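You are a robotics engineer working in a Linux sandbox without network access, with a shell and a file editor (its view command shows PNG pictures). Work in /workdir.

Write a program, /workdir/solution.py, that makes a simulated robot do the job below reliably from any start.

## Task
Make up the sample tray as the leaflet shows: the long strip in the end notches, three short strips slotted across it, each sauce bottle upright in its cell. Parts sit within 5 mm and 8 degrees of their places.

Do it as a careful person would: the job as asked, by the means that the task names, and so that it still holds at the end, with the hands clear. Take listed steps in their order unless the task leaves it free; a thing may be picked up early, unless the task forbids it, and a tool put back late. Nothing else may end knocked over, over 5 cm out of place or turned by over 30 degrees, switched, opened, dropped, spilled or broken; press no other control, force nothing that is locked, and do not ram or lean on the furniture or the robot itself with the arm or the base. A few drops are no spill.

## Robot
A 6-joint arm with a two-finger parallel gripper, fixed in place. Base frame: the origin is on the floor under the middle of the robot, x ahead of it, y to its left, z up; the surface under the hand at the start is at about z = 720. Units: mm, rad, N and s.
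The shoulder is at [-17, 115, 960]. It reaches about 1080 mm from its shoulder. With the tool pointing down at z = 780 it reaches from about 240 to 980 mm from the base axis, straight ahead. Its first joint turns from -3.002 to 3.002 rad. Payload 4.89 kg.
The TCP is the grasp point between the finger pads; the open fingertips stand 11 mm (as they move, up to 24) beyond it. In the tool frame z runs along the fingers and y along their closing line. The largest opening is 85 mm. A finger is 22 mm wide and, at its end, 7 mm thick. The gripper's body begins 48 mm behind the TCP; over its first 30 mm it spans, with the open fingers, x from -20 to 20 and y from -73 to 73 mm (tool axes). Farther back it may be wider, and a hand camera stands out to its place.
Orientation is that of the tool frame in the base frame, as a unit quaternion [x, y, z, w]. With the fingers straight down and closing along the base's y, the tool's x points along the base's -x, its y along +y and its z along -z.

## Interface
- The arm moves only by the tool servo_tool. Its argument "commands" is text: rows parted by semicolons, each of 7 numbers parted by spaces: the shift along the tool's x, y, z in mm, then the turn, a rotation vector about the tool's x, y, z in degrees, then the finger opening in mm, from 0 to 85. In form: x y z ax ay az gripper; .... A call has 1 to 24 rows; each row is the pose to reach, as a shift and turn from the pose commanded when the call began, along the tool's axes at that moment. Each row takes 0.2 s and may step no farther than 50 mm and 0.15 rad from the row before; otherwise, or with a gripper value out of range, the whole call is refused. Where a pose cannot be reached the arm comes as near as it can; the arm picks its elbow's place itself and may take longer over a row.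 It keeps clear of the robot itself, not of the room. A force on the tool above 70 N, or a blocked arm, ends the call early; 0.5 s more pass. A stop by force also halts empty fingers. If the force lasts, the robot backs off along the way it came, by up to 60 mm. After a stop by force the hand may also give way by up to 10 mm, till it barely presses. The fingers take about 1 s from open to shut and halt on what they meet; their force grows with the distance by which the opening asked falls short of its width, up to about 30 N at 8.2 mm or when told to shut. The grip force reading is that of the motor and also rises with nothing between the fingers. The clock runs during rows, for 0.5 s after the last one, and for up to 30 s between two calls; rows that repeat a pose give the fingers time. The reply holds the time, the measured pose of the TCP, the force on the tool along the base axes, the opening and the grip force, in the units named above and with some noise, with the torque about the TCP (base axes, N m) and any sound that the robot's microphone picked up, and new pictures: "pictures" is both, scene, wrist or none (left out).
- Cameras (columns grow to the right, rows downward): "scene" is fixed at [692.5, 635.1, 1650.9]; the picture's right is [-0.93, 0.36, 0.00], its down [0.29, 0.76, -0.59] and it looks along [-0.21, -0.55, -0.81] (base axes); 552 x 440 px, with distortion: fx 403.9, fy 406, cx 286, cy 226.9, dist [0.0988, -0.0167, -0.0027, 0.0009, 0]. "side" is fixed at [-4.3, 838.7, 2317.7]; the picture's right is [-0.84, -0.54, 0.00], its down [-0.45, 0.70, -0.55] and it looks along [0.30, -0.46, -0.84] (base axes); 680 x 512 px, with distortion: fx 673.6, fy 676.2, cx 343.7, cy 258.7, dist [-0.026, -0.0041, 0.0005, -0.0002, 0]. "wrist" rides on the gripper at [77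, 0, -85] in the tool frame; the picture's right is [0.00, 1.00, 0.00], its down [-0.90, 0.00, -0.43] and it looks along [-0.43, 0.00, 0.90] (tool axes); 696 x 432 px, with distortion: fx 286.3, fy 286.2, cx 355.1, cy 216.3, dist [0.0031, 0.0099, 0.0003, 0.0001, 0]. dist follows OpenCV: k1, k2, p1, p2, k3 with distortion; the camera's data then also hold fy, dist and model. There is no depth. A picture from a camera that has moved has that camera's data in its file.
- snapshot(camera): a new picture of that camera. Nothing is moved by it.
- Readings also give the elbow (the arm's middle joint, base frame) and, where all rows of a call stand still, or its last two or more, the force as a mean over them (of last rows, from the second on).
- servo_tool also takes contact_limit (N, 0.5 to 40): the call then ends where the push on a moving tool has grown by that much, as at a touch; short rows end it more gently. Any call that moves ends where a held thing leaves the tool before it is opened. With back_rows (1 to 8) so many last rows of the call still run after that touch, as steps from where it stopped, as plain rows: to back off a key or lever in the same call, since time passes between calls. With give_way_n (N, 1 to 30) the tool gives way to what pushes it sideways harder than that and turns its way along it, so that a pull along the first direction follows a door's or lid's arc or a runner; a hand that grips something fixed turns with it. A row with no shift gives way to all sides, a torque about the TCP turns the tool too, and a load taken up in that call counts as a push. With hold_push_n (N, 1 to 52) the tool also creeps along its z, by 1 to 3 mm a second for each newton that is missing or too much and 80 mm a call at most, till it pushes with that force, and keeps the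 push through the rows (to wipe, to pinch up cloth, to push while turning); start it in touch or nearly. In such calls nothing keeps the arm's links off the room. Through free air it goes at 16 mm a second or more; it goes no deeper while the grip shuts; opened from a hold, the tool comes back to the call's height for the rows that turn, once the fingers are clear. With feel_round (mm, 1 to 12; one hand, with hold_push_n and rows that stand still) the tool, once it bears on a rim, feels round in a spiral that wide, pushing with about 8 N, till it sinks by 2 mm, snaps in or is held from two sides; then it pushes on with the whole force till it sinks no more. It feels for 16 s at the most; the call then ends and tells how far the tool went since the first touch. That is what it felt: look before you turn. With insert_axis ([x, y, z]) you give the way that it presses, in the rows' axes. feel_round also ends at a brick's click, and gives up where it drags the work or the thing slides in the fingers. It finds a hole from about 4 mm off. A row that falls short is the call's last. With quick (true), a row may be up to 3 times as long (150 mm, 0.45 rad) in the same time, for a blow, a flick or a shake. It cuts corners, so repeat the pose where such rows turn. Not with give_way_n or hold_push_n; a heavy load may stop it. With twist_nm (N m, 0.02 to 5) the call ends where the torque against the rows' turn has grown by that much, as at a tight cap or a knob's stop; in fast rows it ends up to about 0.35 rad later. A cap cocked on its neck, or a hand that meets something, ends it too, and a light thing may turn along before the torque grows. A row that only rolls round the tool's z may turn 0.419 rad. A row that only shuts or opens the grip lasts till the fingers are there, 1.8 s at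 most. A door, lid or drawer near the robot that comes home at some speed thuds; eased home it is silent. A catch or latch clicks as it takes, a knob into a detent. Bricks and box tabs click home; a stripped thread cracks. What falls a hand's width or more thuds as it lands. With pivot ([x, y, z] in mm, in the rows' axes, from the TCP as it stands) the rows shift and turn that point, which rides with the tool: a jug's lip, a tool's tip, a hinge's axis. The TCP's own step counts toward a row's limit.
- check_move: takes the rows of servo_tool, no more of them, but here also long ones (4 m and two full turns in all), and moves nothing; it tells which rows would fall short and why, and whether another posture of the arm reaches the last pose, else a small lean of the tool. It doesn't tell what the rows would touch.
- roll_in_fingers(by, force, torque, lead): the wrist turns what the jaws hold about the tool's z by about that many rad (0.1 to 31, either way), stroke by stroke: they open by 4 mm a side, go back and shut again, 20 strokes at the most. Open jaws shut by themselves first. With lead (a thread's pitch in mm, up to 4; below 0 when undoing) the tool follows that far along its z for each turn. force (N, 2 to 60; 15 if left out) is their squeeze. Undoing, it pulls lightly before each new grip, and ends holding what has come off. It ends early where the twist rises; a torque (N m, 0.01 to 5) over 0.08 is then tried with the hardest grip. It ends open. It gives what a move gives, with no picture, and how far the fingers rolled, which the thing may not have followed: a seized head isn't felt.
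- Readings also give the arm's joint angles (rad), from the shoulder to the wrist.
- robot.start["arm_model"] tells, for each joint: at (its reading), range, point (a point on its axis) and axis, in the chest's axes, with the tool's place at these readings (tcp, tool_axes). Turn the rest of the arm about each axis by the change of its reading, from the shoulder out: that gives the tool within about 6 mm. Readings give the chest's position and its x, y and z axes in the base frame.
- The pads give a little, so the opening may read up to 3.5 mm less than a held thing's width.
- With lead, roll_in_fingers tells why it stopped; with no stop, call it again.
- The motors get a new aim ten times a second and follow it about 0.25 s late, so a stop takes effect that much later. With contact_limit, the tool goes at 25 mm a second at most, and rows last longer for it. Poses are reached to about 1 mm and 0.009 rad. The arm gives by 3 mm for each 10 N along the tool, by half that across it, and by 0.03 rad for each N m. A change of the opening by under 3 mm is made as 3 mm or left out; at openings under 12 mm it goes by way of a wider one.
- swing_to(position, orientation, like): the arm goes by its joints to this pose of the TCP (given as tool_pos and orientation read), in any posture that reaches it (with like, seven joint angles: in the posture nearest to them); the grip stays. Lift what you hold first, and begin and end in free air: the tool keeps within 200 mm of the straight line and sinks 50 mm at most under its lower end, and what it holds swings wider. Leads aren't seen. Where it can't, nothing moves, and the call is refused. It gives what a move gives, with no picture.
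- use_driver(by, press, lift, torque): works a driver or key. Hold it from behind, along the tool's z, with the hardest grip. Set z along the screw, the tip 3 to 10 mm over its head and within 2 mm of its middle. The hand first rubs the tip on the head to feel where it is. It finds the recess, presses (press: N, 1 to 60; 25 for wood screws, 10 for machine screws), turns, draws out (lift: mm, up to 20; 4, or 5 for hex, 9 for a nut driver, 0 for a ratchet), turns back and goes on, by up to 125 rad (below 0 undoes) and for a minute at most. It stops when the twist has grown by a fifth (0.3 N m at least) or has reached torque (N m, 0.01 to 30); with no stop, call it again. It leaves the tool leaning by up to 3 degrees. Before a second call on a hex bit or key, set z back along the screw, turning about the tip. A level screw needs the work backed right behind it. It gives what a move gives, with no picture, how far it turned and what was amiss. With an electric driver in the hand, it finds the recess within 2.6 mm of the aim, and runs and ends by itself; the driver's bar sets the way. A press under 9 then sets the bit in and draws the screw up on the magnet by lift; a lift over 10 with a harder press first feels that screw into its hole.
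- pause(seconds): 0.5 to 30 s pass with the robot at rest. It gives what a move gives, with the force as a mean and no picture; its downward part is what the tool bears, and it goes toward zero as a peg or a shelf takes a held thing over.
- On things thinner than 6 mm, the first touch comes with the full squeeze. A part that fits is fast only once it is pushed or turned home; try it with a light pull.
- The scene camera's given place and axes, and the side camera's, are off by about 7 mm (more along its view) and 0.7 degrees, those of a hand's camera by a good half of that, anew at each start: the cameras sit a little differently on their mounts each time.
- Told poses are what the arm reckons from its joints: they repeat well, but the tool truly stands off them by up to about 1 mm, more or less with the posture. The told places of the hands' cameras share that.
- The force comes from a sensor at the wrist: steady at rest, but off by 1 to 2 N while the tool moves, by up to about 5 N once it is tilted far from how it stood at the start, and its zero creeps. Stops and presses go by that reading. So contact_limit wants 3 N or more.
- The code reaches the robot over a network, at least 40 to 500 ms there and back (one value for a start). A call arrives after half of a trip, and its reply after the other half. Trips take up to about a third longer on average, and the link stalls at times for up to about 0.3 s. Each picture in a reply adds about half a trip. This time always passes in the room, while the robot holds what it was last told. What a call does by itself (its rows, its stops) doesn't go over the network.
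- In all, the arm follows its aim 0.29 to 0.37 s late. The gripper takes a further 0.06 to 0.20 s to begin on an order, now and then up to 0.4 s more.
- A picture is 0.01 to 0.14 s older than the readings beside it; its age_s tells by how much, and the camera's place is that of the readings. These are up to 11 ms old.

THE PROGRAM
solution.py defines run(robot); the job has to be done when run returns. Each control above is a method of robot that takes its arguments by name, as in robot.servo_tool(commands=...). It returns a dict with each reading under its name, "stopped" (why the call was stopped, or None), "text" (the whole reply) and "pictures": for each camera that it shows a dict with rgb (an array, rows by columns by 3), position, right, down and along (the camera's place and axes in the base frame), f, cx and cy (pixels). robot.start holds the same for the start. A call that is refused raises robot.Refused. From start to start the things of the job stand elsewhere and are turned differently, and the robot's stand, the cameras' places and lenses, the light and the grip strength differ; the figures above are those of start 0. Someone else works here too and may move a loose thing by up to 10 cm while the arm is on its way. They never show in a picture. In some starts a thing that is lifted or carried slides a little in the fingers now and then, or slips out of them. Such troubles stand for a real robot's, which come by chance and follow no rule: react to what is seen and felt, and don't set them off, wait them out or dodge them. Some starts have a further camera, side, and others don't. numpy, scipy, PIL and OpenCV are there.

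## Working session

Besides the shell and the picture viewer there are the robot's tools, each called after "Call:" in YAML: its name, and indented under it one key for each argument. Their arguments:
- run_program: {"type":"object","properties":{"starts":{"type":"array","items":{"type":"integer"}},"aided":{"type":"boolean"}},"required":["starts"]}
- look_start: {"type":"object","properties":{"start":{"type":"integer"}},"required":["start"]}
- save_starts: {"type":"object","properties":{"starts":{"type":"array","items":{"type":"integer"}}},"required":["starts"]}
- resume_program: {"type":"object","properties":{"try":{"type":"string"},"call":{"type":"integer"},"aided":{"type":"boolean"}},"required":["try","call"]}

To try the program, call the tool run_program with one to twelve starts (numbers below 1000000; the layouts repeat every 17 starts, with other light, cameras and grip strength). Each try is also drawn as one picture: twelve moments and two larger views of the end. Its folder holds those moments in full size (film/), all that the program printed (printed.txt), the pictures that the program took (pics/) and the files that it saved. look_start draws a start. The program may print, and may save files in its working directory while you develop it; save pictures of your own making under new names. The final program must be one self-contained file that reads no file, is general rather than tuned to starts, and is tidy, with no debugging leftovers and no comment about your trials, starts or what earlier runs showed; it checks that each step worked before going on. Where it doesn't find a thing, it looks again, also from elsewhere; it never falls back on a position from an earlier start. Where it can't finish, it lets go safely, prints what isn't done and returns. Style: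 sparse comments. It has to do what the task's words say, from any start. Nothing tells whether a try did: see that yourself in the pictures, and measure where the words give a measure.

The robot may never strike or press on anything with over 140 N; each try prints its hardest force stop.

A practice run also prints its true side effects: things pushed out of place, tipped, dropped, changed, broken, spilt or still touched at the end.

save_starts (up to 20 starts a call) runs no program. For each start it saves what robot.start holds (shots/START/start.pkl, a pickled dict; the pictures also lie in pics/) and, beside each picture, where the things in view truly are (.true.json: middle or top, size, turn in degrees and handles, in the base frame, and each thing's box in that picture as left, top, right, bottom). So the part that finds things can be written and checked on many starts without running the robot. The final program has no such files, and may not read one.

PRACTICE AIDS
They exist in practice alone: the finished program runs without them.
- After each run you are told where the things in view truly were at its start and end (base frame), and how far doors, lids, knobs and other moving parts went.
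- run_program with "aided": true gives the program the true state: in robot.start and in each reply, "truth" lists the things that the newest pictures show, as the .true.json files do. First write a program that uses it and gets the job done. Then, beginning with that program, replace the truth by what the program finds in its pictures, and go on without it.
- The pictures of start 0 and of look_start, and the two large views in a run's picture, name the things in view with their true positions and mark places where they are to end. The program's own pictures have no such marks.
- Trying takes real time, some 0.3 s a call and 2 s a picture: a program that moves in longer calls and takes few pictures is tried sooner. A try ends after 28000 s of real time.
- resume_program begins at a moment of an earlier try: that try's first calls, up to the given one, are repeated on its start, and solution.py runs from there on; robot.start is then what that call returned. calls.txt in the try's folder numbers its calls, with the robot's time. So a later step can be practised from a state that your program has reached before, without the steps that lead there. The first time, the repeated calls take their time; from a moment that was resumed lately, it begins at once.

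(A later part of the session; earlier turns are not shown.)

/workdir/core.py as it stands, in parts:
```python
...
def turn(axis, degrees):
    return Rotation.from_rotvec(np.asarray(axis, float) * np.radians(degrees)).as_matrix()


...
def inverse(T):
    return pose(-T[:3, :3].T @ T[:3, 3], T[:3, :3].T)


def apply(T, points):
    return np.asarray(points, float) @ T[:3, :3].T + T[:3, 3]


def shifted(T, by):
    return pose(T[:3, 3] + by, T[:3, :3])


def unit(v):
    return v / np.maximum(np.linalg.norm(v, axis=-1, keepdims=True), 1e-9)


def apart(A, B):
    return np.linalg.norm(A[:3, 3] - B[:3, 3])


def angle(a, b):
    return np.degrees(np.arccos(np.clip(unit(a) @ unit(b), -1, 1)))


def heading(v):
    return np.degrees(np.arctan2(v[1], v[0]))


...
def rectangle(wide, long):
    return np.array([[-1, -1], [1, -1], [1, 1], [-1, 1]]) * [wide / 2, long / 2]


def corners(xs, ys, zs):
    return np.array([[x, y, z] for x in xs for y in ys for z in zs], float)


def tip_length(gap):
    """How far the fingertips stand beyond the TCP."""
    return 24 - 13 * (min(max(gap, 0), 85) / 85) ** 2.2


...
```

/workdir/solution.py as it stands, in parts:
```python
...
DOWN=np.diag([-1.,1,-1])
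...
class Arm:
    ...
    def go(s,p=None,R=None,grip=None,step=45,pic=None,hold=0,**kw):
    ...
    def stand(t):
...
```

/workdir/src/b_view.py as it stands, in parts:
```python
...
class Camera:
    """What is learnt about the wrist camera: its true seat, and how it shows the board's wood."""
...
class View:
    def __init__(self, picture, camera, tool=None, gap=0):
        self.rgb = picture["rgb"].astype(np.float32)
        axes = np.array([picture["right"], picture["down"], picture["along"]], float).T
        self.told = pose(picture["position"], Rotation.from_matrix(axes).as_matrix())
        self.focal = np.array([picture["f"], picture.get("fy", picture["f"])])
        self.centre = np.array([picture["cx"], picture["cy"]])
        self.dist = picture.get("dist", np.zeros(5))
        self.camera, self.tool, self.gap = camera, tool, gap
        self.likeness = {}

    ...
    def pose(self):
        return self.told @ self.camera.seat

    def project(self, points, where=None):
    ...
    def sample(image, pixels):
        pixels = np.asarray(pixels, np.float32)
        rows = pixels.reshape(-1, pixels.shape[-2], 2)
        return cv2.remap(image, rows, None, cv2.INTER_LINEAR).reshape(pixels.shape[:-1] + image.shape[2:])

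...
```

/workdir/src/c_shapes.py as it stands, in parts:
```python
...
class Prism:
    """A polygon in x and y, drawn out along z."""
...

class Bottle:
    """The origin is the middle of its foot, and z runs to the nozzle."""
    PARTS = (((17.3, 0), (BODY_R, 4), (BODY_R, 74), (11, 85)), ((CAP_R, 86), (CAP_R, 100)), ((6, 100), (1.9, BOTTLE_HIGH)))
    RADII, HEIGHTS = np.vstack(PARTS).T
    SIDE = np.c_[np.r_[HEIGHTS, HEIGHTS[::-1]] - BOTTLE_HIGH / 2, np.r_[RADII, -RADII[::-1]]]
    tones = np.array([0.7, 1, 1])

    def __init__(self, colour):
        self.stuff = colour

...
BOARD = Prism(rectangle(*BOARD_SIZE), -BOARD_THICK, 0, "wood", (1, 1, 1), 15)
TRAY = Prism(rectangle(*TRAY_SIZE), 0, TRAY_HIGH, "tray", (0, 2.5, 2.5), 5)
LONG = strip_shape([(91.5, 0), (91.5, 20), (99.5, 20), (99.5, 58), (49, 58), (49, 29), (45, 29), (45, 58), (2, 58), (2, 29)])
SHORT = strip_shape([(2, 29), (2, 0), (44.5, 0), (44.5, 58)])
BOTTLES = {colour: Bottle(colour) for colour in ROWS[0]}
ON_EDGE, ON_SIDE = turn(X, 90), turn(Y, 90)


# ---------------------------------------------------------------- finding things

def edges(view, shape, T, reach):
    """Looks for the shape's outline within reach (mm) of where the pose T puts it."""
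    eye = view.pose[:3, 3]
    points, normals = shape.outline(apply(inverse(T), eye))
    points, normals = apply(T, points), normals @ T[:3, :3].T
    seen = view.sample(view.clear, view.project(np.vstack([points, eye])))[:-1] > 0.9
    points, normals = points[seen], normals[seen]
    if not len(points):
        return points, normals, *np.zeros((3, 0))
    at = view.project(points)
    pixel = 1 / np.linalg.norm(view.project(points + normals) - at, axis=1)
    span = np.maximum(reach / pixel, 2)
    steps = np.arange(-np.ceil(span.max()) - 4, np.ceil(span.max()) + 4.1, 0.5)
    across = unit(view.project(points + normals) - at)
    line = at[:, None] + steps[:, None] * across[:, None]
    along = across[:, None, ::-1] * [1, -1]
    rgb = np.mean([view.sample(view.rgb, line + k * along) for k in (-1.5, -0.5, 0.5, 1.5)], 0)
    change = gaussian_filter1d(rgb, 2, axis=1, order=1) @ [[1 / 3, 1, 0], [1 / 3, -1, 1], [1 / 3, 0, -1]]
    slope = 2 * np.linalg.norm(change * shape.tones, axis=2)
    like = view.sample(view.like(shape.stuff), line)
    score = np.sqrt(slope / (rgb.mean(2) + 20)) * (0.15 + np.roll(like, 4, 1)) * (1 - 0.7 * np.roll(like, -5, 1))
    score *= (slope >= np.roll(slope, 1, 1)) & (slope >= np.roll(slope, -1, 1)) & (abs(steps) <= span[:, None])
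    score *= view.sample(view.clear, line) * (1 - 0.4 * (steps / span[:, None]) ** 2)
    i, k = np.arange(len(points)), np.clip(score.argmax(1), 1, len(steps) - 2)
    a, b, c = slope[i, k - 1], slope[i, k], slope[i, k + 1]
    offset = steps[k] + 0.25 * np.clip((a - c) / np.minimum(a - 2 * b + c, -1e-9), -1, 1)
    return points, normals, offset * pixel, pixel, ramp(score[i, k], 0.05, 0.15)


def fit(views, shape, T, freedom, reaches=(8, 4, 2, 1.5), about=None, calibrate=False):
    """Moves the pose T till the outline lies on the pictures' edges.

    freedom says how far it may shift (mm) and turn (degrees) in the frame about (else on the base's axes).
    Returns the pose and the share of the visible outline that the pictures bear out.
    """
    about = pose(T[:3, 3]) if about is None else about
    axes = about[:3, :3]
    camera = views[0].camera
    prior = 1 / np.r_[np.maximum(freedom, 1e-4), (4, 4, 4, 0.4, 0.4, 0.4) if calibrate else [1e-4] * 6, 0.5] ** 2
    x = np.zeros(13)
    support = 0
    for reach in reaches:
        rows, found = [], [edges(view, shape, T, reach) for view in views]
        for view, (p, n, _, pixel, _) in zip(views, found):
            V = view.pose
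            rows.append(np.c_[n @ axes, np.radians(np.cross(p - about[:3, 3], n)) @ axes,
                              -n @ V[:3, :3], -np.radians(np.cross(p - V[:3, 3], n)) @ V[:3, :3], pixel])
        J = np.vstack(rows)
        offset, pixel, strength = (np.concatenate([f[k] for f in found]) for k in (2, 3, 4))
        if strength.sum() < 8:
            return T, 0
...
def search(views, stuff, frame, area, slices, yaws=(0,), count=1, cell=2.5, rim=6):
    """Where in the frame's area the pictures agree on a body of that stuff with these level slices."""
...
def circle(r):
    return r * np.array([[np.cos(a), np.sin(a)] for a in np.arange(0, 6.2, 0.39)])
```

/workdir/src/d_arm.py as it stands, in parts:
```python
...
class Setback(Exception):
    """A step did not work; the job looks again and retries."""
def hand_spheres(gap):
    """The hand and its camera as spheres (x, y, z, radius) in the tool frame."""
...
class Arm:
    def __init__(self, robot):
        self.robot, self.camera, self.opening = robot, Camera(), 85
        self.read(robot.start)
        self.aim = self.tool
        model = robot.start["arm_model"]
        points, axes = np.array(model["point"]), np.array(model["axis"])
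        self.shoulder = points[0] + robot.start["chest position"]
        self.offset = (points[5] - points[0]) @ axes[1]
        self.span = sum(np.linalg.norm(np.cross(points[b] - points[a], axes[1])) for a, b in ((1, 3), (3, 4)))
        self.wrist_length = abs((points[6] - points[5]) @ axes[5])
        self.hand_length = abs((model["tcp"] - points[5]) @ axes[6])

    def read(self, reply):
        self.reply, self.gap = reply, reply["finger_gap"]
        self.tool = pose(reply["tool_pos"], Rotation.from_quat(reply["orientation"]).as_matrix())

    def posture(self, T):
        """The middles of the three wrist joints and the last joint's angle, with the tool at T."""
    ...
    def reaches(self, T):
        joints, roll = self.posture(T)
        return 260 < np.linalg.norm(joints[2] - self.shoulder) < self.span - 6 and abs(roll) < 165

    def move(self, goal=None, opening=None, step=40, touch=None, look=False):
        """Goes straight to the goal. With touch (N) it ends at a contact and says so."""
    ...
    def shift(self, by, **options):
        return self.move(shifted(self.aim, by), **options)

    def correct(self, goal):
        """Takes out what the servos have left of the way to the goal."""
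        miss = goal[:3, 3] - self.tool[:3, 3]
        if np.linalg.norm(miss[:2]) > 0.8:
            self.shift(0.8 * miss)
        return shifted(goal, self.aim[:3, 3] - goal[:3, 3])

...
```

```bash
cd /workdir && python - <<'E'
import re
def sub(f,a,b,n=1):
    s=open(f).read(); assert a in s,(f,a); open(f,'w').write(s.replace(a,b,n))
f='src/b_view.py'
sub(f,"def __init__(self, picture, camera, tool=None, gap=0):","def __init__(self, picture, camera, tool=None, gap=0, held=None):")
sub(f,"self.camera, self.tool, self.gap = camera, tool, gap","self.camera, self.tool, self.gap, self.held = camera, tool, gap, held")
f='src/c_shapes.py'
sub(f,'''class Bottle:
''','''class Tray(Prism):
    def distance(self, points):
        hollow = np.minimum((self.polygon.max(0) - 2 - abs(points[..., :2])).min(-1), points[..., 2] - TRAY_FLOOR)
        return np.maximum(super().distance(points), hollow)


class Bottle:
''')
sub(f,"TRAY = Prism(","TRAY = Tray(")
sub(f,'''ON_EDGE, ON_SIDE = turn(X, 90), turn(Y, 90)
''','''ON_EDGE, ON_SIDE = turn(X, 90), turn(Y, 90)


class Thing:
    def __init__(self, shape, T, support=1.0):
        self.shape, self.pose, self.support = shape, T, support

    @property
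    def is_bottle(self):
        return isinstance(self.shape, Bottle)

    @property
    def name(self):
        return f"{self.shape.stuff} bottle" if self.is_bottle else "long strip" if self.shape is LONG else "short strip"

    @property
    def top(self):
        return self.pose[:3, 2 if self.is_bottle else 1]

    @property
    def upright(self):
        return self.top[2] > 0.97

    @property
    def middle(self):
        return apply(self.pose, self.is_bottle * BOTTLE_HIGH / 2 * UP)

    def moved(self, T):
        return Thing(self.shape, T @ self.pose, self.support)

    def distance(self, points):
        return self.shape.distance(apply(inverse(self.pose), points))

    def spheres(self):
        if self.is_bottle:
            heights = np.array([20, 34, 48, 62, 92, 108, 122])
            return np.c_[apply(self.pose, np.outer(heights, UP)), np.interp(heights, Bottle.HEIGHTS, Bottle.RADII)]
        half = self.shape.length / 2 - 1
        points = corners(np.linspace(-half, half, int(half / 7)), np.linspace(-28, 28, 5), [0])
        return np.c_[apply(self.pose, points), np.ones(len(points))]

    def overlaps(self, other):
        if self.is_bottle or other.is_bottle:
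            bottle, rest = (self, other) if self.is_bottle else (other, self)
            spheres = bottle.spheres()
            return (rest.distance(spheres[:, :3]) - spheres[:, 3]).min() < -9
        return np.mean(other.distance(self.spheres()[:, :3]) < 6) > 0.3
''')
sub(f,'''def edges(view, shape, T, reach):
    """Looks for the shape's outline within reach (mm) of where the pose T puts it."""
''','''def in_sight(points, eye, things):
    rays = points[:, None] + np.arange(3, 170, 3)[:, None] * unit(eye - points)[:, None]
    free = np.ones(len(points), bool)
    for thing in things:
        free &= (thing.distance(rays) > 0.6).all(1)
    return free


def edges(view, shape, T, reach, among=()):
    """Looks for the shape's outline within reach (mm) of where the pose T puts it."""
''')
sub(f,'''    points, normals = points[seen], normals[seen]
    if not len(points):''','''    if view.held and view.held.shape is not shape:
        among = [*among, view.held]
    seen[seen] = in_sight((points + 1.5 * normals)[seen], eye, among) & in_sight((points - normals)[seen], eye, among)
    points, normals = points[seen], normals[seen]
    if not len(points):''')
sub(f,"about=None, calibrate=False):","among=(), about=None, calibrate=False):")
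sub(f,"edges(view, shape, T, reach) for view","edges(view, shape, T, reach, among) for view")
f='src/d_arm.py'
sub(f,"self.robot, self.camera, self.opening = robot, Camera(), 85","self.robot, self.camera, self.opening = robot, Camera(), 85\n        self.held = None")
s=open(f).read()
i=s.index("    def correct(self, goal):")
s=s[:i]+'''    def holds(self):
        return self.held is not None and self.gap > (5 if self.held.is_bottle else 1.2)

    def depth(self, T):
        """How far the hand and its load reach below the TCP."""
        spheres = np.vstack([hand_spheres(min(self.gap, 60))] + ([self.held.spheres()] if self.held else []))
        return (spheres[:, 3] - spheres[:, :3] @ T[2, :3]).max()

    def travel(self, goal, height, opening=None, look=False):
        """Goes to the goal, crossing with the hand and its load above that height."""
        step = 28 if self.held else 45
        level = height + max(self.depth(self.aim), self.depth(goal))
        if self.aim[2, 3] < level - 2:
            self.shift((level - self.aim[2, 3]) * UP, step=step)
        over = shifted(goal, max(level - goal[2, 3], 0) * UP)
        if abs(self.posture(over)[1] - self.posture(self.aim)[1]) > 160:
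            middle = (over[:3, 3] + self.aim[:3, 3]) / 2
            self.move(pose(middle, turn(UP, heading(middle)) @ DOWN), opening, step)
        if apart(over, goal) > 2:
            self.move(over, opening, step)
        self.move(goal, opening, step, look=look)
        return self.view() if look else None

    def view(self):
        if "wrist" not in (self.reply.get("pictures") or {}):
            self.move(look=True)
        return View(self.reply["pictures"]["wrist"], self.camera, self.tool, self.gap, self.held and self.held.moved(self.tool))
'''
open(f,'w').write(s)
E
cat > src/e_job.py <<'E'


# ---------------------------------------------------------------- the work place

EYE, SIGHT = np.array([77, 0, -84]), unit(np.array([-0.27, 0, 1]))
WORK_AREA = ((-190, 180), (-620, 600))
TABLE = Prism(rectangle(800, 1220), -50, 0, None, (), 400)
BALL = Prism(rectangle(50, 50), 0, 48, None, (), 30)
IN_RAIL = pose((0, 0, 31), ON_EDGE)
SEAT = TRAY_FLOOR + STRIP_HIGH / 2
STAGES = [[Thing(LONG, pose((0, 0, SEAT), turn(UP, 90) @ ON_EDGE))],
          [Thing(SHORT, pose((0, k * PITCH, SEAT), ON_EDGE)) for k in (-1, 0, 1)],
          *([Thing(BOTTLES[colour], pose((x * PITCH, (1.5 - k) * PITCH, TRAY_FLOOR))) for k, colour in enumerate(row)]
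            for x, row in zip((0.5, -0.5), ROWS))]
PLACES = sum(STAGES, [])


class Bench:
    """Looks at the work place and keeps track of what is where."""

    def __init__(self, arm):
        self.arm = arm
        self.board = self.tray = None
        self.loose, self.rails, self.others, self.filled = [], [], [], []
        self.surveys = 0

    def level(self, height):
        return self.board[2, 3] + height

    @property
    def headroom(self):
        return self.level(TRAY_FLOOR + BOTTLE_HIGH + 20)

    def over_tray(self, point, margin=0):
        return (abs(apply(inverse(self.tray), point)[:2]) < np.array(TRAY_SIZE) / 2 + margin).all()

    def ground(self, point):
        """The height of what a thing would stand on at that point."""
        if self.over_tray(point):
            return self.level(TRAY_FLOOR)
        on_board = (abs(apply(inverse(self.board), point)[:2]) < np.array(BOARD_SIZE) / 2 + 3).all()
        return self.level(0 if on_board else -BOARD_THICK)

    def grounded(self, T, height=0):
        return shifted(T, (self.ground(T[:3, 3]) + height - T[2, 3]) * UP)

    def in_tray(self, without=None):
        return [place.moved(self.tray) for place in self.filled if place is not without]

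    def around(self, point, without=None):
        """The known things that may hide something at that point."""
        things = [t for t in self.loose + self.others if t is not without] + self.in_tray(without) + [Thing(TRAY, self.tray)]
        return [t for t in things if t.distance(point) < 150]

    def wall_room(self, T):
        """The room between the arm's wrist and the table's end, where a wall may stand."""
        return 600 - 62 + apply(inverse(self.board), self.arm.posture(T)[0])[:, 1].min()

    def room(self, spheres, without=None, floor=True):
        """The least distance from the spheres to anything known."""
        things = [t for t in self.loose + self.rails + self.others if t is not without] + self.in_tray(without)
        things.append(Thing(TRAY, self.tray))
        if floor:
            things += [Thing(BOARD, self.board), Thing(TABLE, self.board @ pose((228, 0, -BOARD_THICK)))]
        x, y, z = apply(inverse(self.board), spheres[:, :3]).T
        gaps = [t.distance(spheres[:, :3]) for t in things] + [610 + y, 175 + 0.5 * z - x]
        return (np.min(gaps, 0) - spheres[:, 3]).min()

    def hand_room(self, T, gap, without=None, floor=True):
        """The room for the hand at T and on its way in; far below zero where the arm can't get there."""
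        before = T @ pose((0, 0, -60))
        if not (self.arm.reaches(T) and self.arm.reaches(before)):
            return -100
        swept = np.vstack([hand_spheres(gap) - [0, 0, back, 0] for back in (0, 25, 60)])
        swept[:, :3] = apply(T, swept[:, :3])
        return min(self.room(swept, without, floor), self.wall_room(T), self.wall_room(before))

    def free_spots(self, near):
        """Places on the board, the nearest first."""
        spots = apply(self.board, corners(range(-100, 101, 25), range(-350, 351, 35), [0]))
        return sorted(spots, key=lambda p: np.linalg.norm((p - near)[:2]))

    def look(self, at, distance, yaw=0, tilt=0, roll=0):
        """A picture of the point from that far off, with the hand turned as given against the board."""
        arm = self.arm
        R = self.board[:3, :3] @ turn(UP, yaw) @ turn(Y, tilt) @ turn(X, roll) @ DOWN
        for _ in range(20):
            goal = pose(at - R @ (SIGHT * distance + EYE), R)
            goal[2, 3] = max(goal[2, 3], self.headroom + arm.depth(goal))
            if self.wall_room(goal) < 15:
                R = turn(self.board[:3, 0], -4) @ R
            elif abs(arm.posture(goal)[1]) > 160:
                R = turn(UP, -15 * np.sign(yaw)) @ R
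            elif not arm.reaches(goal):
                outward = unit((at - arm.shoulder) * [1, 1, 0])
                R = turn(np.cross(outward, UP), 4 if np.linalg.norm(at - arm.shoulder) > 550 else -4) @ R
            else:
                return arm.travel(goal, self.headroom, None if arm.held else 85, look=True)
        raise Setback("there is no place to look from")

    def overview(self):
        """Pictures along the board, each time from slightly different places."""
        x, y = ((0, 0), (35, 40), (-30, -35))[self.surveys % 3]
        self.surveys += 1
        stations = np.array([370, 235, 40, -160, -340]) + y
        if apply(inverse(self.board), self.arm.aim[:3, 3])[1] < 0:
            stations = stations[::-1]
        return [self.look(apply(self.board, (x, s, 40)), 400) for s in stations]

    def tray_views(self, turns, distance=240):
        yaw = heading((inverse(self.board) @ self.tray)[:3, 0])
        return [self.look(apply(self.tray, TRAY_HIGH * UP), distance, yaw + a, tilt, roll) for a, tilt, roll in turns]

    def find_board(self):
        views = [View(picture, Camera()) for name, picture in self.arm.robot.start["pictures"].items() if name != "wrist"]
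        views.append(self.arm.view())
        top = pose((0, 0, 720 + BOARD_THICK))
        for bearing in (0, 40, -40, None):
            found = search(views, "wood", top, ((-500, 1400), (-1300, 1300)), [(0, BOARD.polygon)], range(-90, 90, 3), cell=10, rim=20)
            if found and found[0][1] > 0.35:
                break
            if bearing is None:
                raise Setback("the board is not to be seen")
            views.append(self.arm.travel(pose(R=turn(UP, bearing)) @ pose((560, 80, 1120), DOWN), 1030, look=True))
        self.board = found[0][0]
        if self.board[:2, 0] @ self.board[:2, 3] < 0:
            self.board = self.board @ pose(R=turn(UP, 180))

    def get_bearings(self):
        """Finds the board and the tray, learns the wrist camera on them, and finds the parts."""
        if self.board is None:
            self.find_board()
        views = self.overview()
        spots = apply(self.board, corners(range(-130, 131, 10), range(-400, 401, 10), [0]))
        tones = np.vstack([v.sample(v.tones, v.project(spots))[v.sample(v.clear, v.project(spots)) > 0.9] for v in views])
        self.arm.camera.wood = np.median(tones[tones[:, 0] > np.median(tones[:, 0])], 0)
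        self.board, _ = fit(views, BOARD, self.board, (30, 30, 2, 0, 0, 5), (25, 10, 5, 3))
        self.find_tray(views)
        near = self.tray_views(((90, 0, 0), (90, -22, 0), (0, -22, 0), (-90, -22, 0), (-90, 0, 0), (0, 0, 0)), 230)
        tray, support = fit(near + views, TRAY, self.tray, (30, 30, 2, 0, 0, 10), (10, 6, 3, 2, 1.5), calibrate=True)
        if support < 0.7:
            self.arm.camera.seat = np.eye(4)
            raise Setback("the pictures of the tray do not agree")
        self.tray = tray
        self.board, _ = fit(views, BOARD, shifted(self.board, (tray[2, 3] - self.board[2, 3]) * UP), (30, 30, 0, 0, 0, 5), (6, 3, 2))
        self.find_parts(views)

    def fit_tray(self, views, T, reaches):
        among = [place.moved(T) for place in self.filled] + [t for t in self.loose if t.distance(T[:3, 3]) < 200]
        return fit(views, TRAY, T, (30, 30, 0, 0, 0, 10), reaches, among)

    def find_tray(self, views):
        slices = [(TRAY_HIGH, TRAY.polygon), (TRAY_HIGH / 2, TRAY.polygon)]
        found = [T for T, _ in search(views, "tray", self.board, ((-130, 130), (-380, 380)), slices, range(-90, 90, 5), count=4)]
        found += [] if self.tray is None else [self.tray]
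        tray, support = max((self.fit_tray(views, T, (10, 5, 3, 2)) for T in found), key=lambda f: f[1], default=(None, 0))
        if support < 0.45:
            raise Setback("the tray is not to be seen")
        self.tray = tray

    def follow_tray(self, views):
        """Brings the tray's pose up to date, looking farther afield if it has been moved."""
        tray, support = self.fit_tray(views, self.tray, (4, 2, 1.5))
        if support < 0.6 or apart(tray, self.tray) > 3:
            self.find_tray(self.overview())
            tray, support = self.fit_tray(self.tray_views(((0, -15, 15), (0, 0, -15))), self.tray, (4, 2, 1.5))
            if support < 0.5:
                raise Setback("the tray is not to be seen")
        self.tray = tray

    def find_parts(self, views):
        found, taken = [], self.in_tray()
        for colour, shape in BOTTLES.items():
            if sum(t.shape is shape for t in taken) == 2:
                continue
            for T, score in search(views, colour, self.board, WORK_AREA, [(58, circle(18)), (88, circle(10))], count=5):
                found.append(Thing(shape, *fit(views, shape, self.grounded(T), (20, 20, 0, 0, 0, 0))))
            for T, score in search(views, colour, self.board, WORK_AREA, [(14, Bottle.SIDE)], range(0, 360, 10), count=3):
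                if score > 0.45:
                    T = self.grounded(T, BODY_R) @ pose((-BOTTLE_HIGH / 2, 0, 0), ON_SIDE)
                    found.append(Thing(shape, *fit(views, shape, T, (20, 20, 2, 1, 1, 15))))
        for shape in (LONG, SHORT):
            if any(place.shape is shape and place not in self.filled for place in PLACES):
                for T, score in search(views, "card", self.board, WORK_AREA, [(54, rectangle(shape.length, 4))], count=10, cell=2):
                    T, support = fit(views, shape, T @ IN_RAIL, (20, 20, 0, 0, 0, 3))
                    found.append(Thing(shape, T, support + 0.15 * (shape is LONG)))
        self.loose = []
        for thing in sorted(found, key=lambda t: -t.support):
            known = taken + self.loose
            wanted = sum(t.shape is thing.shape for t in PLACES) - sum(t.shape is thing.shape for t in known)
            if wanted > 0 and thing.support > 0.35 and not any(thing.overlaps(t) for t in known):
                self.loose.append(thing)
        if not self.rails:
            self.rails = [Thing(Prism(rectangle(t.shape.length, 22), 0, 14, None, (), 10), t.pose @ inverse(IN_RAIL))
                          for t in self.loose if not t.is_bottle]
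        self.others = [Thing(BALL, T) for T, score in search(views, "red", self.board, WORK_AREA, [(25, circle(20))], count=8)
                       if score > 0.25 and all(t.distance(T[:3, 3] + 20 * UP) > 12 for t in taken + self.loose)]

    def survey(self):
        views = self.overview()
        self.find_tray(views)
        self.follow_tray(self.tray_views(((0, -15, 15), (0, 0, -15))))
        self.find_parts(views)

    def measure(self, place, views):
        """The part that is to be in that place, as the pictures show it."""
        meant = place.moved(self.tray)
        freedom = (5, 5, 0, 0, 0, 0) if place.is_bottle else (2, 2, 10, 4, 4, 1)
        among = self.around(meant.middle, place)
        return Thing(place.shape, *fit(views, place.shape, meant.pose, freedom, (6, 3, 2, 1.5), among))

    def inspect(self, thing):
        """Looks at a loose part from near by and corrects its pose."""
        if thing.is_bottle and thing.upright:
            views = [self.look(thing.middle, 215, roll=roll) for roll in (-12, 12)]
            freedom = (20, 20, 0, 0, 0, 0)
        elif thing.upright:
            yaw = (heading((inverse(self.board) @ thing.pose)[:3, 0]) + 90) % 180 - 90
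            views = [self.look(thing.middle, 220, yaw, roll=roll) for roll in (-14, 14)]
            freedom = (20, 20, 0, 0, 0, 5)
        else:
            views = [self.look(thing.middle, 260, tilt=tilt, roll=roll) for tilt, roll in ((-15, -20), (10, -5))]
            freedom = (20, 20, 2, 1, 1, 15)
        thing.pose, thing.support = fit(views, thing.shape, thing.pose, freedom, among=self.around(thing.middle, thing))
        if thing.support < 0.4:
            raise Setback(f"the {thing.name} is not where it was")
E
cat > src/f_work.py <<'E'


# ---------------------------------------------------------------- the job

class Grip:
    """A way to take a part: the tool's pose in the part's frame, the opening to come with, and the width held."""

    def __init__(self, T, opening, width, squeeze=0):
        self.pose, self.opening, self.width, self.squeeze = T, opening, width, squeeze


def top_grips(thing):
    """Grips from above on a part that stands."""
    if thing.is_bottle:
        return [Grip(pose((0, 0, 109), turn(UP, yaw) @ DOWN), 48, 2 * CAP_R) for yaw in range(0, 360, 15)]
    # A short strip is held beside its slot, so that the fingers pass the long strip.
    hold = pose((20 * (thing.shape is SHORT), 26, 0), ON_EDGE.T @ DOWN)
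    return [Grip(pose(R=turn(Y, yaw)) @ hold, 20, STRIP_THICK) for yaw in (0, 180)]


def lying_grips(thing, holds, leans):
    """Grips on a lying bottle. A lean below zero comes from the nozzle's side."""
    axis = unit(thing.top * [1, 1, 0])
    for along, opening, width in holds:
        for lean in leans:
            z = turn(np.cross(axis, UP), lean) @ -UP
            for x in np.outer([np.sign(lean)] if lean else [1, -1], np.cross(np.cross(axis, UP), z)):
                tool = pose(apply(thing.pose, along * UP) - 5.5 * z, np.c_[x, np.cross(z, x), z])
                yield Grip(inverse(thing.pose) @ tool, opening, width)


BODY_HOLD, CAP_HOLD = (46, 57, 2 * BODY_R), (97, 34, 2 * CAP_R)
NUDGES = [(0, 0), (0, 1), (0, -1), (1, 0), (-1, 0), (1.4, 1.4), (-1.4, -1.4), (1.4, -1.4), (-1.4, 1.4), (0, 2.2), (0, -2.2), (2.6, 0), (-2.6, 0)]


class Job(Bench):
    def __init__(self, robot):
        super().__init__(Arm(robot))
        self.taken_at = None
        self.redone = []

    def merit(self, T, opening, without=None, enough=6):
        """Ranks tool poses: first by room, then by how little the hand has to turn."""
        turned = Rotation.from_matrix(T[:3, :3].T @ self.board[:3, :3] @ DOWN).magnitude()
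        return min(self.hand_room(T, opening, without), enough) - 0.3 * turned

    def best_grip(self, thing, grips, least=-1):
        rated = [(self.merit(thing.pose @ grip.pose, grip.opening, thing), grip) for grip in grips]
        merit, grip = max(rated, key=lambda r: r[0], default=(-100, None))
        return grip if merit > least else None

    def take(self, thing, grip):
        if grip is None:
            raise Setback(f"there is no room to take the {thing.name}")
        arm, tool = self.arm, thing.pose @ grip.pose
        arm.travel(tool @ pose((0, 0, -50)), self.headroom, grip.opening)
        if arm.move(tool, step=5, touch=6) and apart(arm.tool, tool) > 3:
            raise Setback(f"the fingers met something above the {thing.name}")
        arm.move(opening=grip.squeeze)
        if not max(grip.width - 5, 1.2) < arm.gap < grip.width + 3:
            raise Setback(f"the fingers missed the {thing.name}")
        self.loose.remove(thing)
        self.taken_at = arm.aim, grip.opening
        arm.held = Thing(thing.shape, inverse(arm.aim) @ thing.pose)
        arm.shift(30 * UP, step=8)
        self.check_hold()

    def check_hold(self):
        if not self.arm.holds():
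            raise Setback(f"the {self.arm.held.name} slipped out")

    def release(self, opening):
        arm = self.arm
        arm.held = None
        arm.move(opening=opening)
        arm.move(arm.aim @ pose((0, 0, -50)), step=12)

    def set_down(self, tool, opening):
        """Lowers the held part till it rests, and lets go."""
        arm = self.arm
        arm.travel(shifted(tool, 35 * UP), self.headroom)
        self.check_hold()
        if arm.move(shifted(tool, -6 * UP), step=3, touch=4):
            arm.shift(UP)
        thing = arm.held.moved(tool)
        self.release(opening)
        self.loose.append(thing)
        return thing

    def clear_hand(self):
        """Puts back what is still held, and draws the hand away."""
        arm = self.arm
        if arm.holds():
            self.set_down(*self.taken_at)
        arm.held = None
        if self.board is not None and arm.tool[2, 3] < self.headroom:
            self.release(min(arm.gap + 10, 85))

    def seat_pose(self, place):
        """Where the tool has to be for the held part to sit in its place."""
        arm, target = self.arm, self.tray @ place.pose
        turns = [turn(UP, yaw) for yaw in range(0, 360, 15)] if place.is_bottle else [np.eye(3), turn(Y, 180)]
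        poses = [target @ pose(R=R) @ inverse(arm.held.pose) for R in turns]
        return max(poses, key=lambda T: self.merit(T, arm.gap + 8, enough=3))

    def insert(self, place):
        """Carries the held part over its place and feels it in."""
        arm = self.arm
        rise, slack, nudge = (150, 24, 2) if place.is_bottle else (70, 15, 1.1)
        view = arm.travel(shifted(self.seat_pose(place), rise * UP), self.headroom, look=True)
        self.check_hold()
        self.follow_tray([view])
        seat = self.seat_pose(place)
        if apart(arm.aim, shifted(seat, rise * UP)) > 5:
            arm.travel(shifted(seat, rise * UP), self.headroom)
        lift = rise
        for x, y in NUDGES:
            aim = shifted(seat, nudge * (seat[:3, :2] @ [x, y]) * [1, 1, 0])
            arm.move(shifted(aim, lift * UP))
            self.check_hold()
            touched = arm.move(shifted(aim, -4 * UP), step=4, touch=4.5)
            short = arm.tool[2, 3] - seat[2, 3]
            if short < slack:
                if touched and place.is_bottle:
                    arm.shift(1.5 * UP)
                return self.release(33 if place.is_bottle else 14)
            lift = short + 4
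            arm.shift(4 * UP)
        raise Setback(f"the {place.name} does not go in")

    def press_home(self, strip):
        """Pushes a strip down with the shut fingertips, on both sides of its middle."""
        for side in (1, -1):
            spot = apply(strip.pose, (side * (70 if strip.shape is LONG else 22), STRIP_HIGH / 2, 0))
            yaw = (heading((inverse(self.board) @ strip.pose)[:3, 2]) + 90) % 180 - 90
            tool = pose(spot + tip_length(0) * UP, self.board[:3, :3] @ turn(UP, yaw) @ DOWN)
            self.arm.travel(shifted(tool, 10 * UP), self.headroom, 0)
            self.arm.move(shifted(tool, -25 * UP), step=3, touch=12)
            self.arm.shift(30 * UP)

    def confirm(self, place):
        """Checks in pictures that the part sits in its place."""
        for _ in range(3):
            views = self.tray_views(((0, -12, 22), (0, 0, -22)) if place.shape is SHORT else ((0, -25, 10), (0, 5, -10)), 250)
            self.follow_tray(views)
            seen = self.measure(place, views)
            if seen.support < 0.35:
                break
            if place.is_bottle or self.offset(place, seen) < 3:
                return
            self.press_home(seen)
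        self.filled.remove(place)
        raise Setback(f"the {place.name} is not in its place")

    def offset(self, place, seen):
        return np.linalg.norm(seen.middle - place.moved(self.tray).middle)

    def spot_for(self, thing, poses, grip, then=None):
        """A free pose on the board for the held part; then may rate it for the next grip."""
        for spot in self.free_spots(apply(self.board, (-50, -230, 0))):
            for T in poses:
                there = Thing(thing.shape, shifted(T, spot))
                if (self.room(there.spheres(), thing, floor=False) > 22
                        and self.hand_room(there.pose @ grip.pose, grip.opening, thing, floor=False) > 8
                        and (then is None or then(there))):
                    return there.pose @ grip.pose
        raise Setback(f"there is no free spot for the {thing.name}")

    def stand_up(self, bottle):
        """Stands a lying bottle up, after moving it into the open if need be."""
        def righting_grip(thing):
            return self.best_grip(thing, lying_grips(thing, [BODY_HOLD], [-45]), least=1)

        grip = righting_grip(bottle)
        if grip is None:
            grip = (self.best_grip(bottle, lying_grips(bottle, [BODY_HOLD], (20, 10, 0, -20, 30)), least=0.5)
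                    or self.best_grip(bottle, lying_grips(bottle, [CAP_HOLD, BODY_HOLD], (30, 20, 0, -20, 40)), least=-4))
            if grip is None:
                raise Setback(f"there is no room to take the {bottle.name}")
            turns = [turn(UP, heading(self.board[:3, 0]) + yaw - heading(bottle.top)) for yaw in (-90, 90, 180, 0)]
            poses = [pose(R @ (bottle.pose[:3, 3] - bottle.middle) + BODY_R * UP, R @ bottle.pose[:3, :3]) for R in turns]
            tool = self.spot_for(bottle, poses, grip, righting_grip)
        else:
            raised = turn(unit(np.cross(bottle.top, UP)), angle(bottle.top, UP)) @ bottle.pose[:3, :3]
            tool = self.spot_for(bottle, [pose(R=turn(UP, yaw) @ raised) for yaw in (0, 45, -45, 90, -90, 180)], grip)
        self.take(bottle, grip)
        self.set_down(tool, grip.opening)

    def advance(self, places):
        """Does the next thing that is needed to fill one of these places."""
        pairs = [(place, thing) for place in places for thing in self.loose if thing.shape is place.shape]
        if not pairs:
            raise Setback(f"no {places[0].name} is to be seen")
        place, thing = min(pairs, key=lambda p: (not p[1].upright, places.index(p[0]), apart(p[1].pose, self.tray)))
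        self.inspect(thing)
        if not thing.upright:
            return self.stand_up(thing)
        self.take(thing, self.best_grip(thing, top_grips(thing), least=-3))
        self.insert(place)
        self.filled.append(place)
        self.confirm(place)

    def review(self):
        """Looks the tray over; a bottle that is off its place is set once more."""
        views = self.tray_views(((0, -20, 22), (0, -20, -22), (0, 12, -22), (0, 12, 22)), 280)
        self.follow_tray(views)
        for place in PLACES[4:]:
            seen = self.measure(place, views)
            if seen.support < 0.25:
                self.filled.remove(place)
                raise Setback(f"the {place.name} is not in its place")
            if self.offset(place, seen) > 3.5 and place not in self.redone:
                self.redone.append(place)
                self.filled.remove(place)
                self.loose.append(seen)
                return False
        return True

    def work(self):
        next_look, setbacks = self.get_bearings, 0
        while setbacks < 20:
            try:
                self.clear_hand()
                if next_look:
                    next_look()
                    next_look = None
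                stage = next(filter(None, ([p for p in stage if p not in self.filled] for stage in STAGES)), None)
                if stage:
                    self.advance(stage)
                elif self.review():
                    return
            except (Setback, self.arm.robot.Refused) as setback:
                print(f"Trying again: {setback}")
                setbacks += 1
                next_look = next_look or self.survey


def run(robot):
    job = Job(robot)
    job.work()
    missing = [place.name for place in PLACES if place not in job.filled]
    print("Not in the tray: " + ", ".join(missing) if missing else "The tray is made up.")
E
cat > tail.py <<'E'


# ================= dev tail
import pickle, time, traceback, functools, inspect as _ins, builtins
np.set_printoptions(suppress=True, precision=1, linewidth=200)
LOG, REC, STACK, CTX = [], [], [], {}
def say(*a): LOG.append('%3d ' % len(REC) + ' ' * len(STACK) + ' '.join(str(x) for x in a))
def _loc(p):
    b = CTX['job'].board
    return np.asarray(p) if b is None else apply(inverse(b), p)
def _true(th):
    tr = CTX['job'].arm.reply.get('truth') or CTX.get('truth')
    if not tr: return ''
    key = 'tray' if th.shape is TRAY else th.name.split()[0] + (' sauce' if th.is_bottle else ' div')
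    m = apply(th.pose, [0, 0, 21]) if th.shape is TRAY else th.middle
    c = [t for t in tr if key in t['name']]
    if not c: return ''
    t = min(c, key=lambda t: np.linalg.norm(np.array(t['centre']) - m))
    return 'err %s tilt %s' % (m - t['centre'], t['tilt'])
def _d(th): return '%s %s top %s s=%.2f %s' % (th.name, _loc(th.middle), (th.top * 100).round().astype(int), th.support, _true(th))
def _wrap(cls, name, after=None):
    f = getattr(cls, name)
    @functools.wraps(f)
    def g(self, *a, **k):
        if not after: say(name, *[_d(x) if isinstance(x, Thing) and x not in PLACES else x.name if isinstance(x, Thing) else '' for x in a])
        STACK.append(name)
        try: r = f(self, *a, **k)
        finally: STACK.pop()
        if after: after(self, r, *a)
        return r
    setattr(cls, name, g)
for n in 'get_bearings survey take insert set_down press_home confirm stand_up review lay_out take_flat rescue'.split():
    if hasattr(Job, n): _wrap(Job, n)
_wrap(Job, 'inspect', lambda s, r, t: say('inspected', _d(t)))
_wrap(Job, 'find_parts', lambda s, r, *a: ([say('part', _d(t)) for t in s.loose], say('others', [_loc(t.pose[:3, 3]).round().tolist() for t in s.others])))
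_wrap(Job, 'fit_tray', lambda s, r, v, T, *a: say('tray', len(v), _loc(r[0][:3, 3]), 'yaw %.2f d %.1f s=%.2f' % (heading((inverse(s.board) @ r[0])[:3, 0]), apart(r[0], T), r[1]), _true(Thing(TRAY, r[0]))))
_wrap(Job, 'measure', lambda s, r, p, *a: say('measured', _d(r), 'off', s.tray[:3, :3].T @ (r.middle - p.moved(s.tray).middle)))
class Proxy:
    def __init__(s, r): s.r = r; s.start = r.start; s.Refused = r.Refused; s.keep(r.start, {})
    def keep(s, o, k):
        q = dict(o)
        if q.get('truth'): CTX['truth'] = q['truth']
        q['pictures'] = {n: dict(p, rgb=cv2.imencode('.png', p['rgb'])[1]) for n, p in (o.get('pictures') or {}).items()}
        REC.append(('/'.join(STACK), k, q))
        if o.get('stopped') or 'out of reach' in o.get('text', ''): say('stop', (o['stopped'] or o['text'][:200])[:70], 'tcp', _loc(o['tool_pos']), 'F', o['force'], 'gap', o['finger_gap'])
        return o
    def __getattr__(s, n): return lambda **k: s.keep(getattr(s.r, n)(**k), k)
_init = Job.__init__
def _new(self, robot): CTX['job'] = self; _init(self, robot)
Job.__init__ = _new
_run = run
def print(*a): say('PRINT', *a); builtins.print(*a)
def run(robot):
    t0 = time.process_time()
    try: _run(Proxy(robot))
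    except Exception: say(traceback.format_exc()); builtins.print(traceback.format_exc()[-600:])
    finally:
        j = CTX['job']; say('cpu %.0f t %.0f' % (time.process_time() - t0, j.arm.reply['t']))
        open('log.txt', 'w').write('\n'.join(LOG) + '\n')
        pickle.dump(dict(rec=REC, seat=j.arm.camera.seat, wood=j.arm.camera.wood, board=j.board, tray=j.tray), open('rec.pkl', 'wb'))
E
cat > build.sh <<'E'
#!/bin/sh
cd /workdir; cat src/*.py > solution.py; for f in "$@"; do cat $f >> solution.py; done; python -c "import ast;ast.parse(open('solution.py').read())"
E
chmod +x build.sh; ./build.sh tail.py; python -c "import solution"
```

```text
(no output)
```

Call:
run_program:
  starts: [1,2]
  aided: true

```text
start 1: the program ran to its end; ended at 421 s after 162 calls; force stops 6, the hardest at 70 N; side effects: none; picture: runs/009_start1/film.png
truly, at the start (base frame, mm): long divider strip middle [615.0, 417.0, 763.0], turned 0.0 degrees; short divider strip middle [585.0, 467.0, 763.0], turned 0.0 degrees; short divider strip middle [585.0, 517.0, 763.0], turned 0.0 degrees; short divider strip middle [585.0, 567.0, 763.0], turned 0.0 degrees; red sauce bottle middle [563.0, 76.0, 794.0], turned 105.0 degrees; yellow sauce bottle middle [501.0, -109.0, 794.0], turned -95.0 degrees; green sauce bottle middle [548.0, -201.0, 794.0], turned 146.0 degrees; white sauce bottle middle [703.0, -19.0, 794.0], turned 24.0 degrees; red sauce bottle middle [637.0, -235.0, 794.0], turned 37.0 degrees; yellow sauce bottle middle [690.0, -88.0, 794.0], turned -90.0 degrees; green sauce bottle middle [620.0, -94.0, 794.0], turned -84.0 degrees; white sauce bottle middle [679.0, 51.0, 794.0], turned 176.0 degrees; bottle work board middle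 [625.0, 182.0, 733.0], turned -90.0 degrees; white sample tray middle [650.0, 182.0, 753.0], turned -90.0 degrees
truly, at the end (base frame, mm): long divider strip middle [615.0, 417.0, 763.0], turned 0.0 degrees; short divider strip middle [585.0, 467.0, 763.0], turned 0.0 degrees; short divider strip middle [585.0, 517.0, 763.0], turned 0.0 degrees; short divider strip middle [585.0, 567.0, 763.0], turned 0.0 degrees; red sauce bottle middle [563.0, 76.0, 794.0], turned 105.0 degrees; yellow sauce bottle middle [501.0, -109.0, 794.0], turned -95.0 degrees; green sauce bottle middle [548.0, -201.0, 794.0], turned 146.0 degrees; white sauce bottle middle [703.0, -19.0, 794.0], turned 24.0 degrees; red sauce bottle middle [637.0, -235.0, 794.0], turned 37.0 degrees; yellow sauce bottle middle [690.0, -88.0, 794.0], turned -90.0 degrees; green sauce bottle middle [620.0, -94.0, 794.0], turned -84.0 degrees; white sauce bottle middle [679.0, 51.0, 794.0], turned 176.0 degrees; rubber ball middle [710.0, -168.0, 754.0], turned -90.0 degrees
Trying again: the long strip is not where it was
Trying again: stopped in row 14: the force on the tool passed its limit at 70 N (the readings are from after the stop); the commanded pose is now the measured one
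Trying again: no long strip is to be seen
Trying again: stopped in row 14: the force on the tool passed its limit at 70 N (the readings are from after the stop); the commanded pose is now the measured one
Trying again: no long strip is to be seen
Trying again: the long strip is not where it was
Trying again: stopped in row 14: the force on the tool passed its limit at 70 N (the readings are from after the stop); the commanded pose is now the measured one
Trying again: the long strip is not where it was
Trying again: no long strip is to be seen
Trying again: stopped in row 14: the force on the tool passed its limit at 70 N (the readings are from after the stop); the commanded pose is now the measured one
Trying again: no long strip is to be seen
Trying again: stopped in row 14: the force on the tool passed its limit at 70 N (the readings are from after the stop); the commanded pose is now the measured one
Trying again: no long strip is to be seen
Trying again: no long strip is to be seen
Trying again: no long strip is to be seen
Trying again: stopped in row 14: the force on the tool passed its limit at 70 N (the readings are from after the stop); the commanded pose is now the measured one
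Trying again: the long strip is not where it was
Trying again: no long strip is to be seen
Trying again: the long strip is not where it was
Trying again: the long strip is not where it was
Not in the tray: long strip, short strip, short strip, short strip, red bottle, yellow bottle, green bottle, white bottle, white bottle, green bottle, yellow bottle, red bottle

start 2: the program ran to its end; ended at 506 s after 178 calls; force stops 7, the hardest at 70 N; side effects: none; picture: runs/009_start2/film.png
truly, at the start (base frame, mm): long divider strip middle [665.0, 317.0, 763.0], turned 0.0 degrees; short divider strip middle [635.0, 367.0, 763.0], turned 0.0 degrees; short divider strip middle [635.0, 417.0, 763.0], turned 0.0 degrees; short divider strip middle [635.0, 467.0, 763.0], turned 0.0 degrees; red sauce bottle middle [597.0, -65.0, 794.0], turned -179.0 degrees; yellow sauce bottle middle [537.0, -156.0, 794.0], turned 0.0 degrees; green sauce bottle middle [595.0, -325.0, 794.0], turned 166.0 degrees; white sauce bottle middle [528.0, -6.0, 794.0], turned 2.0 degrees; red sauce bottle middle [677.0, -292.0, 794.0], turned -143.0 degrees; yellow sauce bottle middle [741.0, -96.0, 794.0], turned 80.0 degrees; green sauce bottle middle [655.0, -188.0, 794.0], turned -90.0 degrees; white sauce bottle middle [578.0, 141.0, 794.0], turned 16.0 degrees; bottle work board middle [675.0, 82.0, 733.0], turned -90.0 degrees; white sample tray middle [700.0, 82.0, 753.0], turned -90.0 degrees
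truly, at the end (base frame, mm): long divider strip middle [665.0, 317.0, 763.0], turned 0.0 degrees; short divider strip middle [635.0, 367.0, 763.0], turned 0.0 degrees; short divider strip middle [635.0, 417.0, 763.0], turned 0.0 degrees; short divider strip middle [635.0, 467.0, 763.0], turned 0.0 degrees; red sauce bottle middle [597.0, -65.0, 794.0], turned -179.0 degrees; yellow sauce bottle middle [537.0, -156.0, 794.0], turned 0.0 degrees; green sauce bottle middle [595.0, -325.0, 794.0], turned 166.0 degrees; white sauce bottle middle [528.0, -6.0, 794.0], turned 2.0 degrees; red sauce bottle middle [677.0, -292.0, 794.0], turned -143.0 degrees; yellow sauce bottle middle [741.0, -96.0, 794.0], turned 80.0 degrees; green sauce bottle middle [655.0, -188.0, 794.0], turned -90.0 degrees; white sauce bottle middle [578.0, 141.0, 794.0], turned 16.0 degrees; rubber ball middle [760.0, -268.0, 754.0], turned -90.0 degrees
Trying again: the long strip is not where it was
Trying again: no long strip is to be seen
Trying again: the long strip is not where it was
Trying again: no long strip is to be seen
Trying again: the long strip is not where it was
Trying again: stopped in row 14: the force on the tool passed its limit at 70 N (the readings are from after the stop); the commanded pose is now the measured one
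Trying again: no long strip is to be seen
Trying again: stopped in row 14: the force on the tool passed its limit at 70 N (the readings are from after the stop); the commanded pose is now the measured one
Trying again: stopped in row 14: the force on the tool passed its limit at 70 N (the readings are from after the stop); the commanded pose is now the measured one
Trying again: no long strip is to be seen
Trying again: the long strip is not where it was
Trying again: stopped in row 14: the force on the tool passed its limit at 70 N (the readings are from after the stop); the commanded pose is now the measured one
Trying again: no long strip is to be seen
Trying again: the long strip is not where it was
Trying again: stopped in row 14: the force on the tool passed its limit at 70 N (the readings are from after the stop); the commanded pose is now the measured one
Trying again: no long strip is to be seen
Trying again: stopped in row 14: the force on the tool passed its limit at 70 N (the readings are from after the stop); the commanded pose is now the measured one
Trying again: no long strip is to be seen
Trying again: the long strip is not where it was
Trying again: stopped in row 14: the force on the tool passed its limit at 70 N (the readings are from after the stop); the commanded pose is now the measured one
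Not in the tray: long strip, short strip, short strip, short strip, red bottle, yellow bottle, green bottle, white bottle, white bottle, green bottle, yellow bottle, red bottle
```

```bash
cd /workdir; head -60 runs/009_start1/log.txt | cut -c1-190; grep stop runs/009_start2/log.txt | head -3; tail -1 runs/009_start1/log.txt
```

```text
  1 get_bearings
  6  tray 5 [25.2  0.   0. ] yaw -0.30 d 3.6 s=0.83 
  6  tray 5 [25.5 28.7 -0. ] yaw -0.36 d 3.2 s=0.55 
  6  tray 5 [ 25.1 -21.3  -0. ] yaw -0.49 d 2.9 s=0.54 
  6  tray 5 [ 25. -42.   0.] yaw -0.60 d 10.5 s=0.50 
 12  part red bottle [  -0.2 -417.8   62. ] top [  0   0 100] s=0.98 err [-0.2 -0.5 -1.8] tilt 0
 12  part red bottle [ -74.7 -106.2   62. ] top [  0   0 100] s=0.92 err [-0.7  0.1 -1.8] tilt 0
 12  part green bottle [ -89.4 -383.4   62. ] top [  0   0 100] s=0.88 err [-0.5 -0.1 -1.8] tilt 0
 12  part yellow bottle [-136.8 -291.3   62. ] top [  0   0 100] s=0.88 err [-0.8 -0.  -1.8] tilt 0
 12  part yellow bottle [  52.6 -270.4   62. ] top [  0   0 100] s=0.88 err [-0.4 -0.1 -1.8] tilt 0
 12  part green bottle [ -17.5 -276.2   62. ] top [  0   0 100] s=0.78 err [-0.5  0.1 -1.8] tilt 0
 12  part white bottle [  65.5 -201.2   62. ] top [  0   0 100] s=0.67 err [-0.5  0.1 -1.8] tilt 0
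 12  part white bottle [  41.3 -131.    62. ] top [  0   0 100] s=0.67 err [-0.7  0.3 -1.8] tilt 0
 12  part short strip [-53.  383.8  31. ] top [  0   0 100] s=0.65 err [-0.9 -0.9 -1.8] tilt 0
 12  part long strip [ -19.7 -610.    31. ] top [  0   0 100] s=0.37 err [   2.2 -844.7   -1.8] tilt 0
 12  others [[72.0, -350.0, 0.0]]
 14 PRINT Trying again: the long strip is not where it was
 14 survey
 19  tray 5 [12.5  0.1  0. ] yaw 0.08 d 3.4 s=0.96 
 19  tray 5 [12.4 22.3 -0. ] yaw 0.09 d 5.7 s=0.65 
 19  tray 5 [ 12.5 -19.8   0. ] yaw 0.10 d 3.7 s=0.67 
 19  tray 5 [ 12.6 -44.8   0. ] yaw 0.11 d 3.6 s=0.61 
 19  tray 5 [12.5  0.1  0. ] yaw 0.08 d 0.2 s=0.96 
 21  tray 2 [12.3 -0.2  0. ] yaw 0.04 d 0.4 s=0.97 err [-0.7  0.1 -1.8] tilt 0
 21  part yellow bottle [-136.4 -291.1   62. ] top [  0   0 100] s=0.93 err [-0.4  0.2 -1.8] tilt 0
 21  part red bottle [ -74.7 -106.    62. ] top [  0   0 100] s=0.92 err [-0.7  0.3 -1.8] tilt 0
 21  part yellow bottle [  52.5 -270.1   62. ] top [  0   0 100] s=0.87 err [-0.5  0.1 -1.8] tilt 0
 21  part green bottle [ -17.5 -275.9   62. ] top [  0   0 100] s=0.81 err [-0.5  0.4 -1.8] tilt 0
 21  part green bottle [ -89.6 -383.3   62. ] top [  0   0 100] s=0.79 err [-0.6 -0.  -1.8] tilt 0
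 21  part white bottle [  65.3 -201.    62. ] top [  0   0 100] s=0.74 err [-0.7  0.3 -1.8] tilt 0
 21  part white bottle [  41.3 -130.8   62. ] top [  0   0 100] s=0.69 err [-0.6  0.4 -1.8] tilt 0
 21  part red bottle [   1.4 -421.3   50. ] top [  0   0 100] s=0.64 err [  1.4  -4.  -13.8] tilt 0
 21  part short strip [-53.  384.1  31. ] top [  0   0 100] s=0.64 err [-0.9 -0.6 -1.8] tilt 0
 21  part long strip [ -87.2 -612.5   31. ] top [  0   0 100] s=0.38 err [ -65.2 -847.2   -1.8] tilt 0
 21  others [[72.0, -350.0, 0.0]]
 22  stop stopped in row 14: the force on the tool passed its limit at 70 N (the tcp [ -66.  -553.6  176.7] F [-0.5, 0.5, 1.2] gap 85.1
 22 PRINT Trying again: stopped in row 14: the force on the tool passed its limit at 70 N (the readings are from after the stop); the commanded pose is now the measured one
 22 survey
 27  tray 5 [12.5  0.   0. ] yaw 0.04 d 5.6 s=0.94 
 27  tray 5 [12.5 30.5  0. ] yaw 0.12 d 5.8 s=0.60 
 27  tray 5 [ 12.5 -20.7  -0. ] yaw 0.01 d 3.1 s=0.62 
 27  tray 5 [ 12.5 -41.7   0. ] yaw -0.05 d 8.3 s=0.57 
 27  tray 5 [12.5  0.   0. ] yaw 0.04 d 0.3 s=0.94 
 29  tray 2 [12.2 -0.2  0. ] yaw 0.04 d 0.3 s=0.97 err [-0.7  0.1 -1.8] tilt 0
 29  part red bottle [  -0.3 -417.4   62. ] top [  0   0 100] s=0.94 err [-0.3 -0.1 -1.8] tilt 0
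 29  part yellow bottle [-136.8 -291.    62. ] top [  0   0 100] s=0.92 err [-0.8  0.3 -1.8] tilt 0
 29  part red bottle [ -74.8 -106.1   62. ] top [  0   0 100] s=0.92 err [-0.7  0.2 -1.8] tilt 0
 29  part green bottle [ -89.4 -383.    62. ] top [  0   0 100] s=0.89 err [-0.5  0.3 -1.8] tilt 0
 29  part yellow bottle [  52.4 -270.    62. ] top [  0   0 100] s=0.86 err [-0.6  0.3 -1.8] tilt 0
 29  part green bottle [ -17.6 -276.1   62. ] top [  0   0 100] s=0.81 err [-0.6  0.2 -1.8] tilt 0
 29  part white bottle [  41.1 -130.8   62. ] top [  0   0 100] s=0.67 err [-0.8  0.4 -1.8] tilt 0
 29  part white bottle [  65.3 -200.9   62. ] top [  0   0 100] s=0.66 err [-0.7  0.3 -1.8] tilt 0
 29  others [[72.0, -353.0, 0.0]]
 29 PRINT Trying again: no long strip is to be seen
 29 survey
 34  tray 5 [12.3 -0.3 -0. ] yaw 0.02 d 3.6 s=0.94 
 34  tray 5 [12.3 26.5 -0. ] yaw 0.05 d 2.5 s=0.61 
 34  tray 5 [ 12.3 -21.1   0. ] yaw 0.01 d 2.7 s=0.66 
 34  tray 5 [ 12.3 -41.3   0. ] yaw -0.05 d 6.2 s=0.61 
 34  tray 5 [12.3 -0.3  0. ] yaw 0.02 d 0.2 s=0.94 
 61  stop stopped in row 14: the force on the tool passed its limit at 70 N (the tcp [ -49.7 -549.8  173.3] F [-0.4, 2.0, -0.1] gap 85.3
 61 PRINT Trying again: stopped in row 14: the force on the tool passed its limit at 70 N (the readings are from after the stop); the commanded pose is now the measured one
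 77  stop stopped in row 14: the force on the tool passed its limit at 70 N (the tcp [  91.3 -552.3  178. ] F [-1.6, 3.1, 0.0] gap 85.3
163 cpu 65 t 421
```

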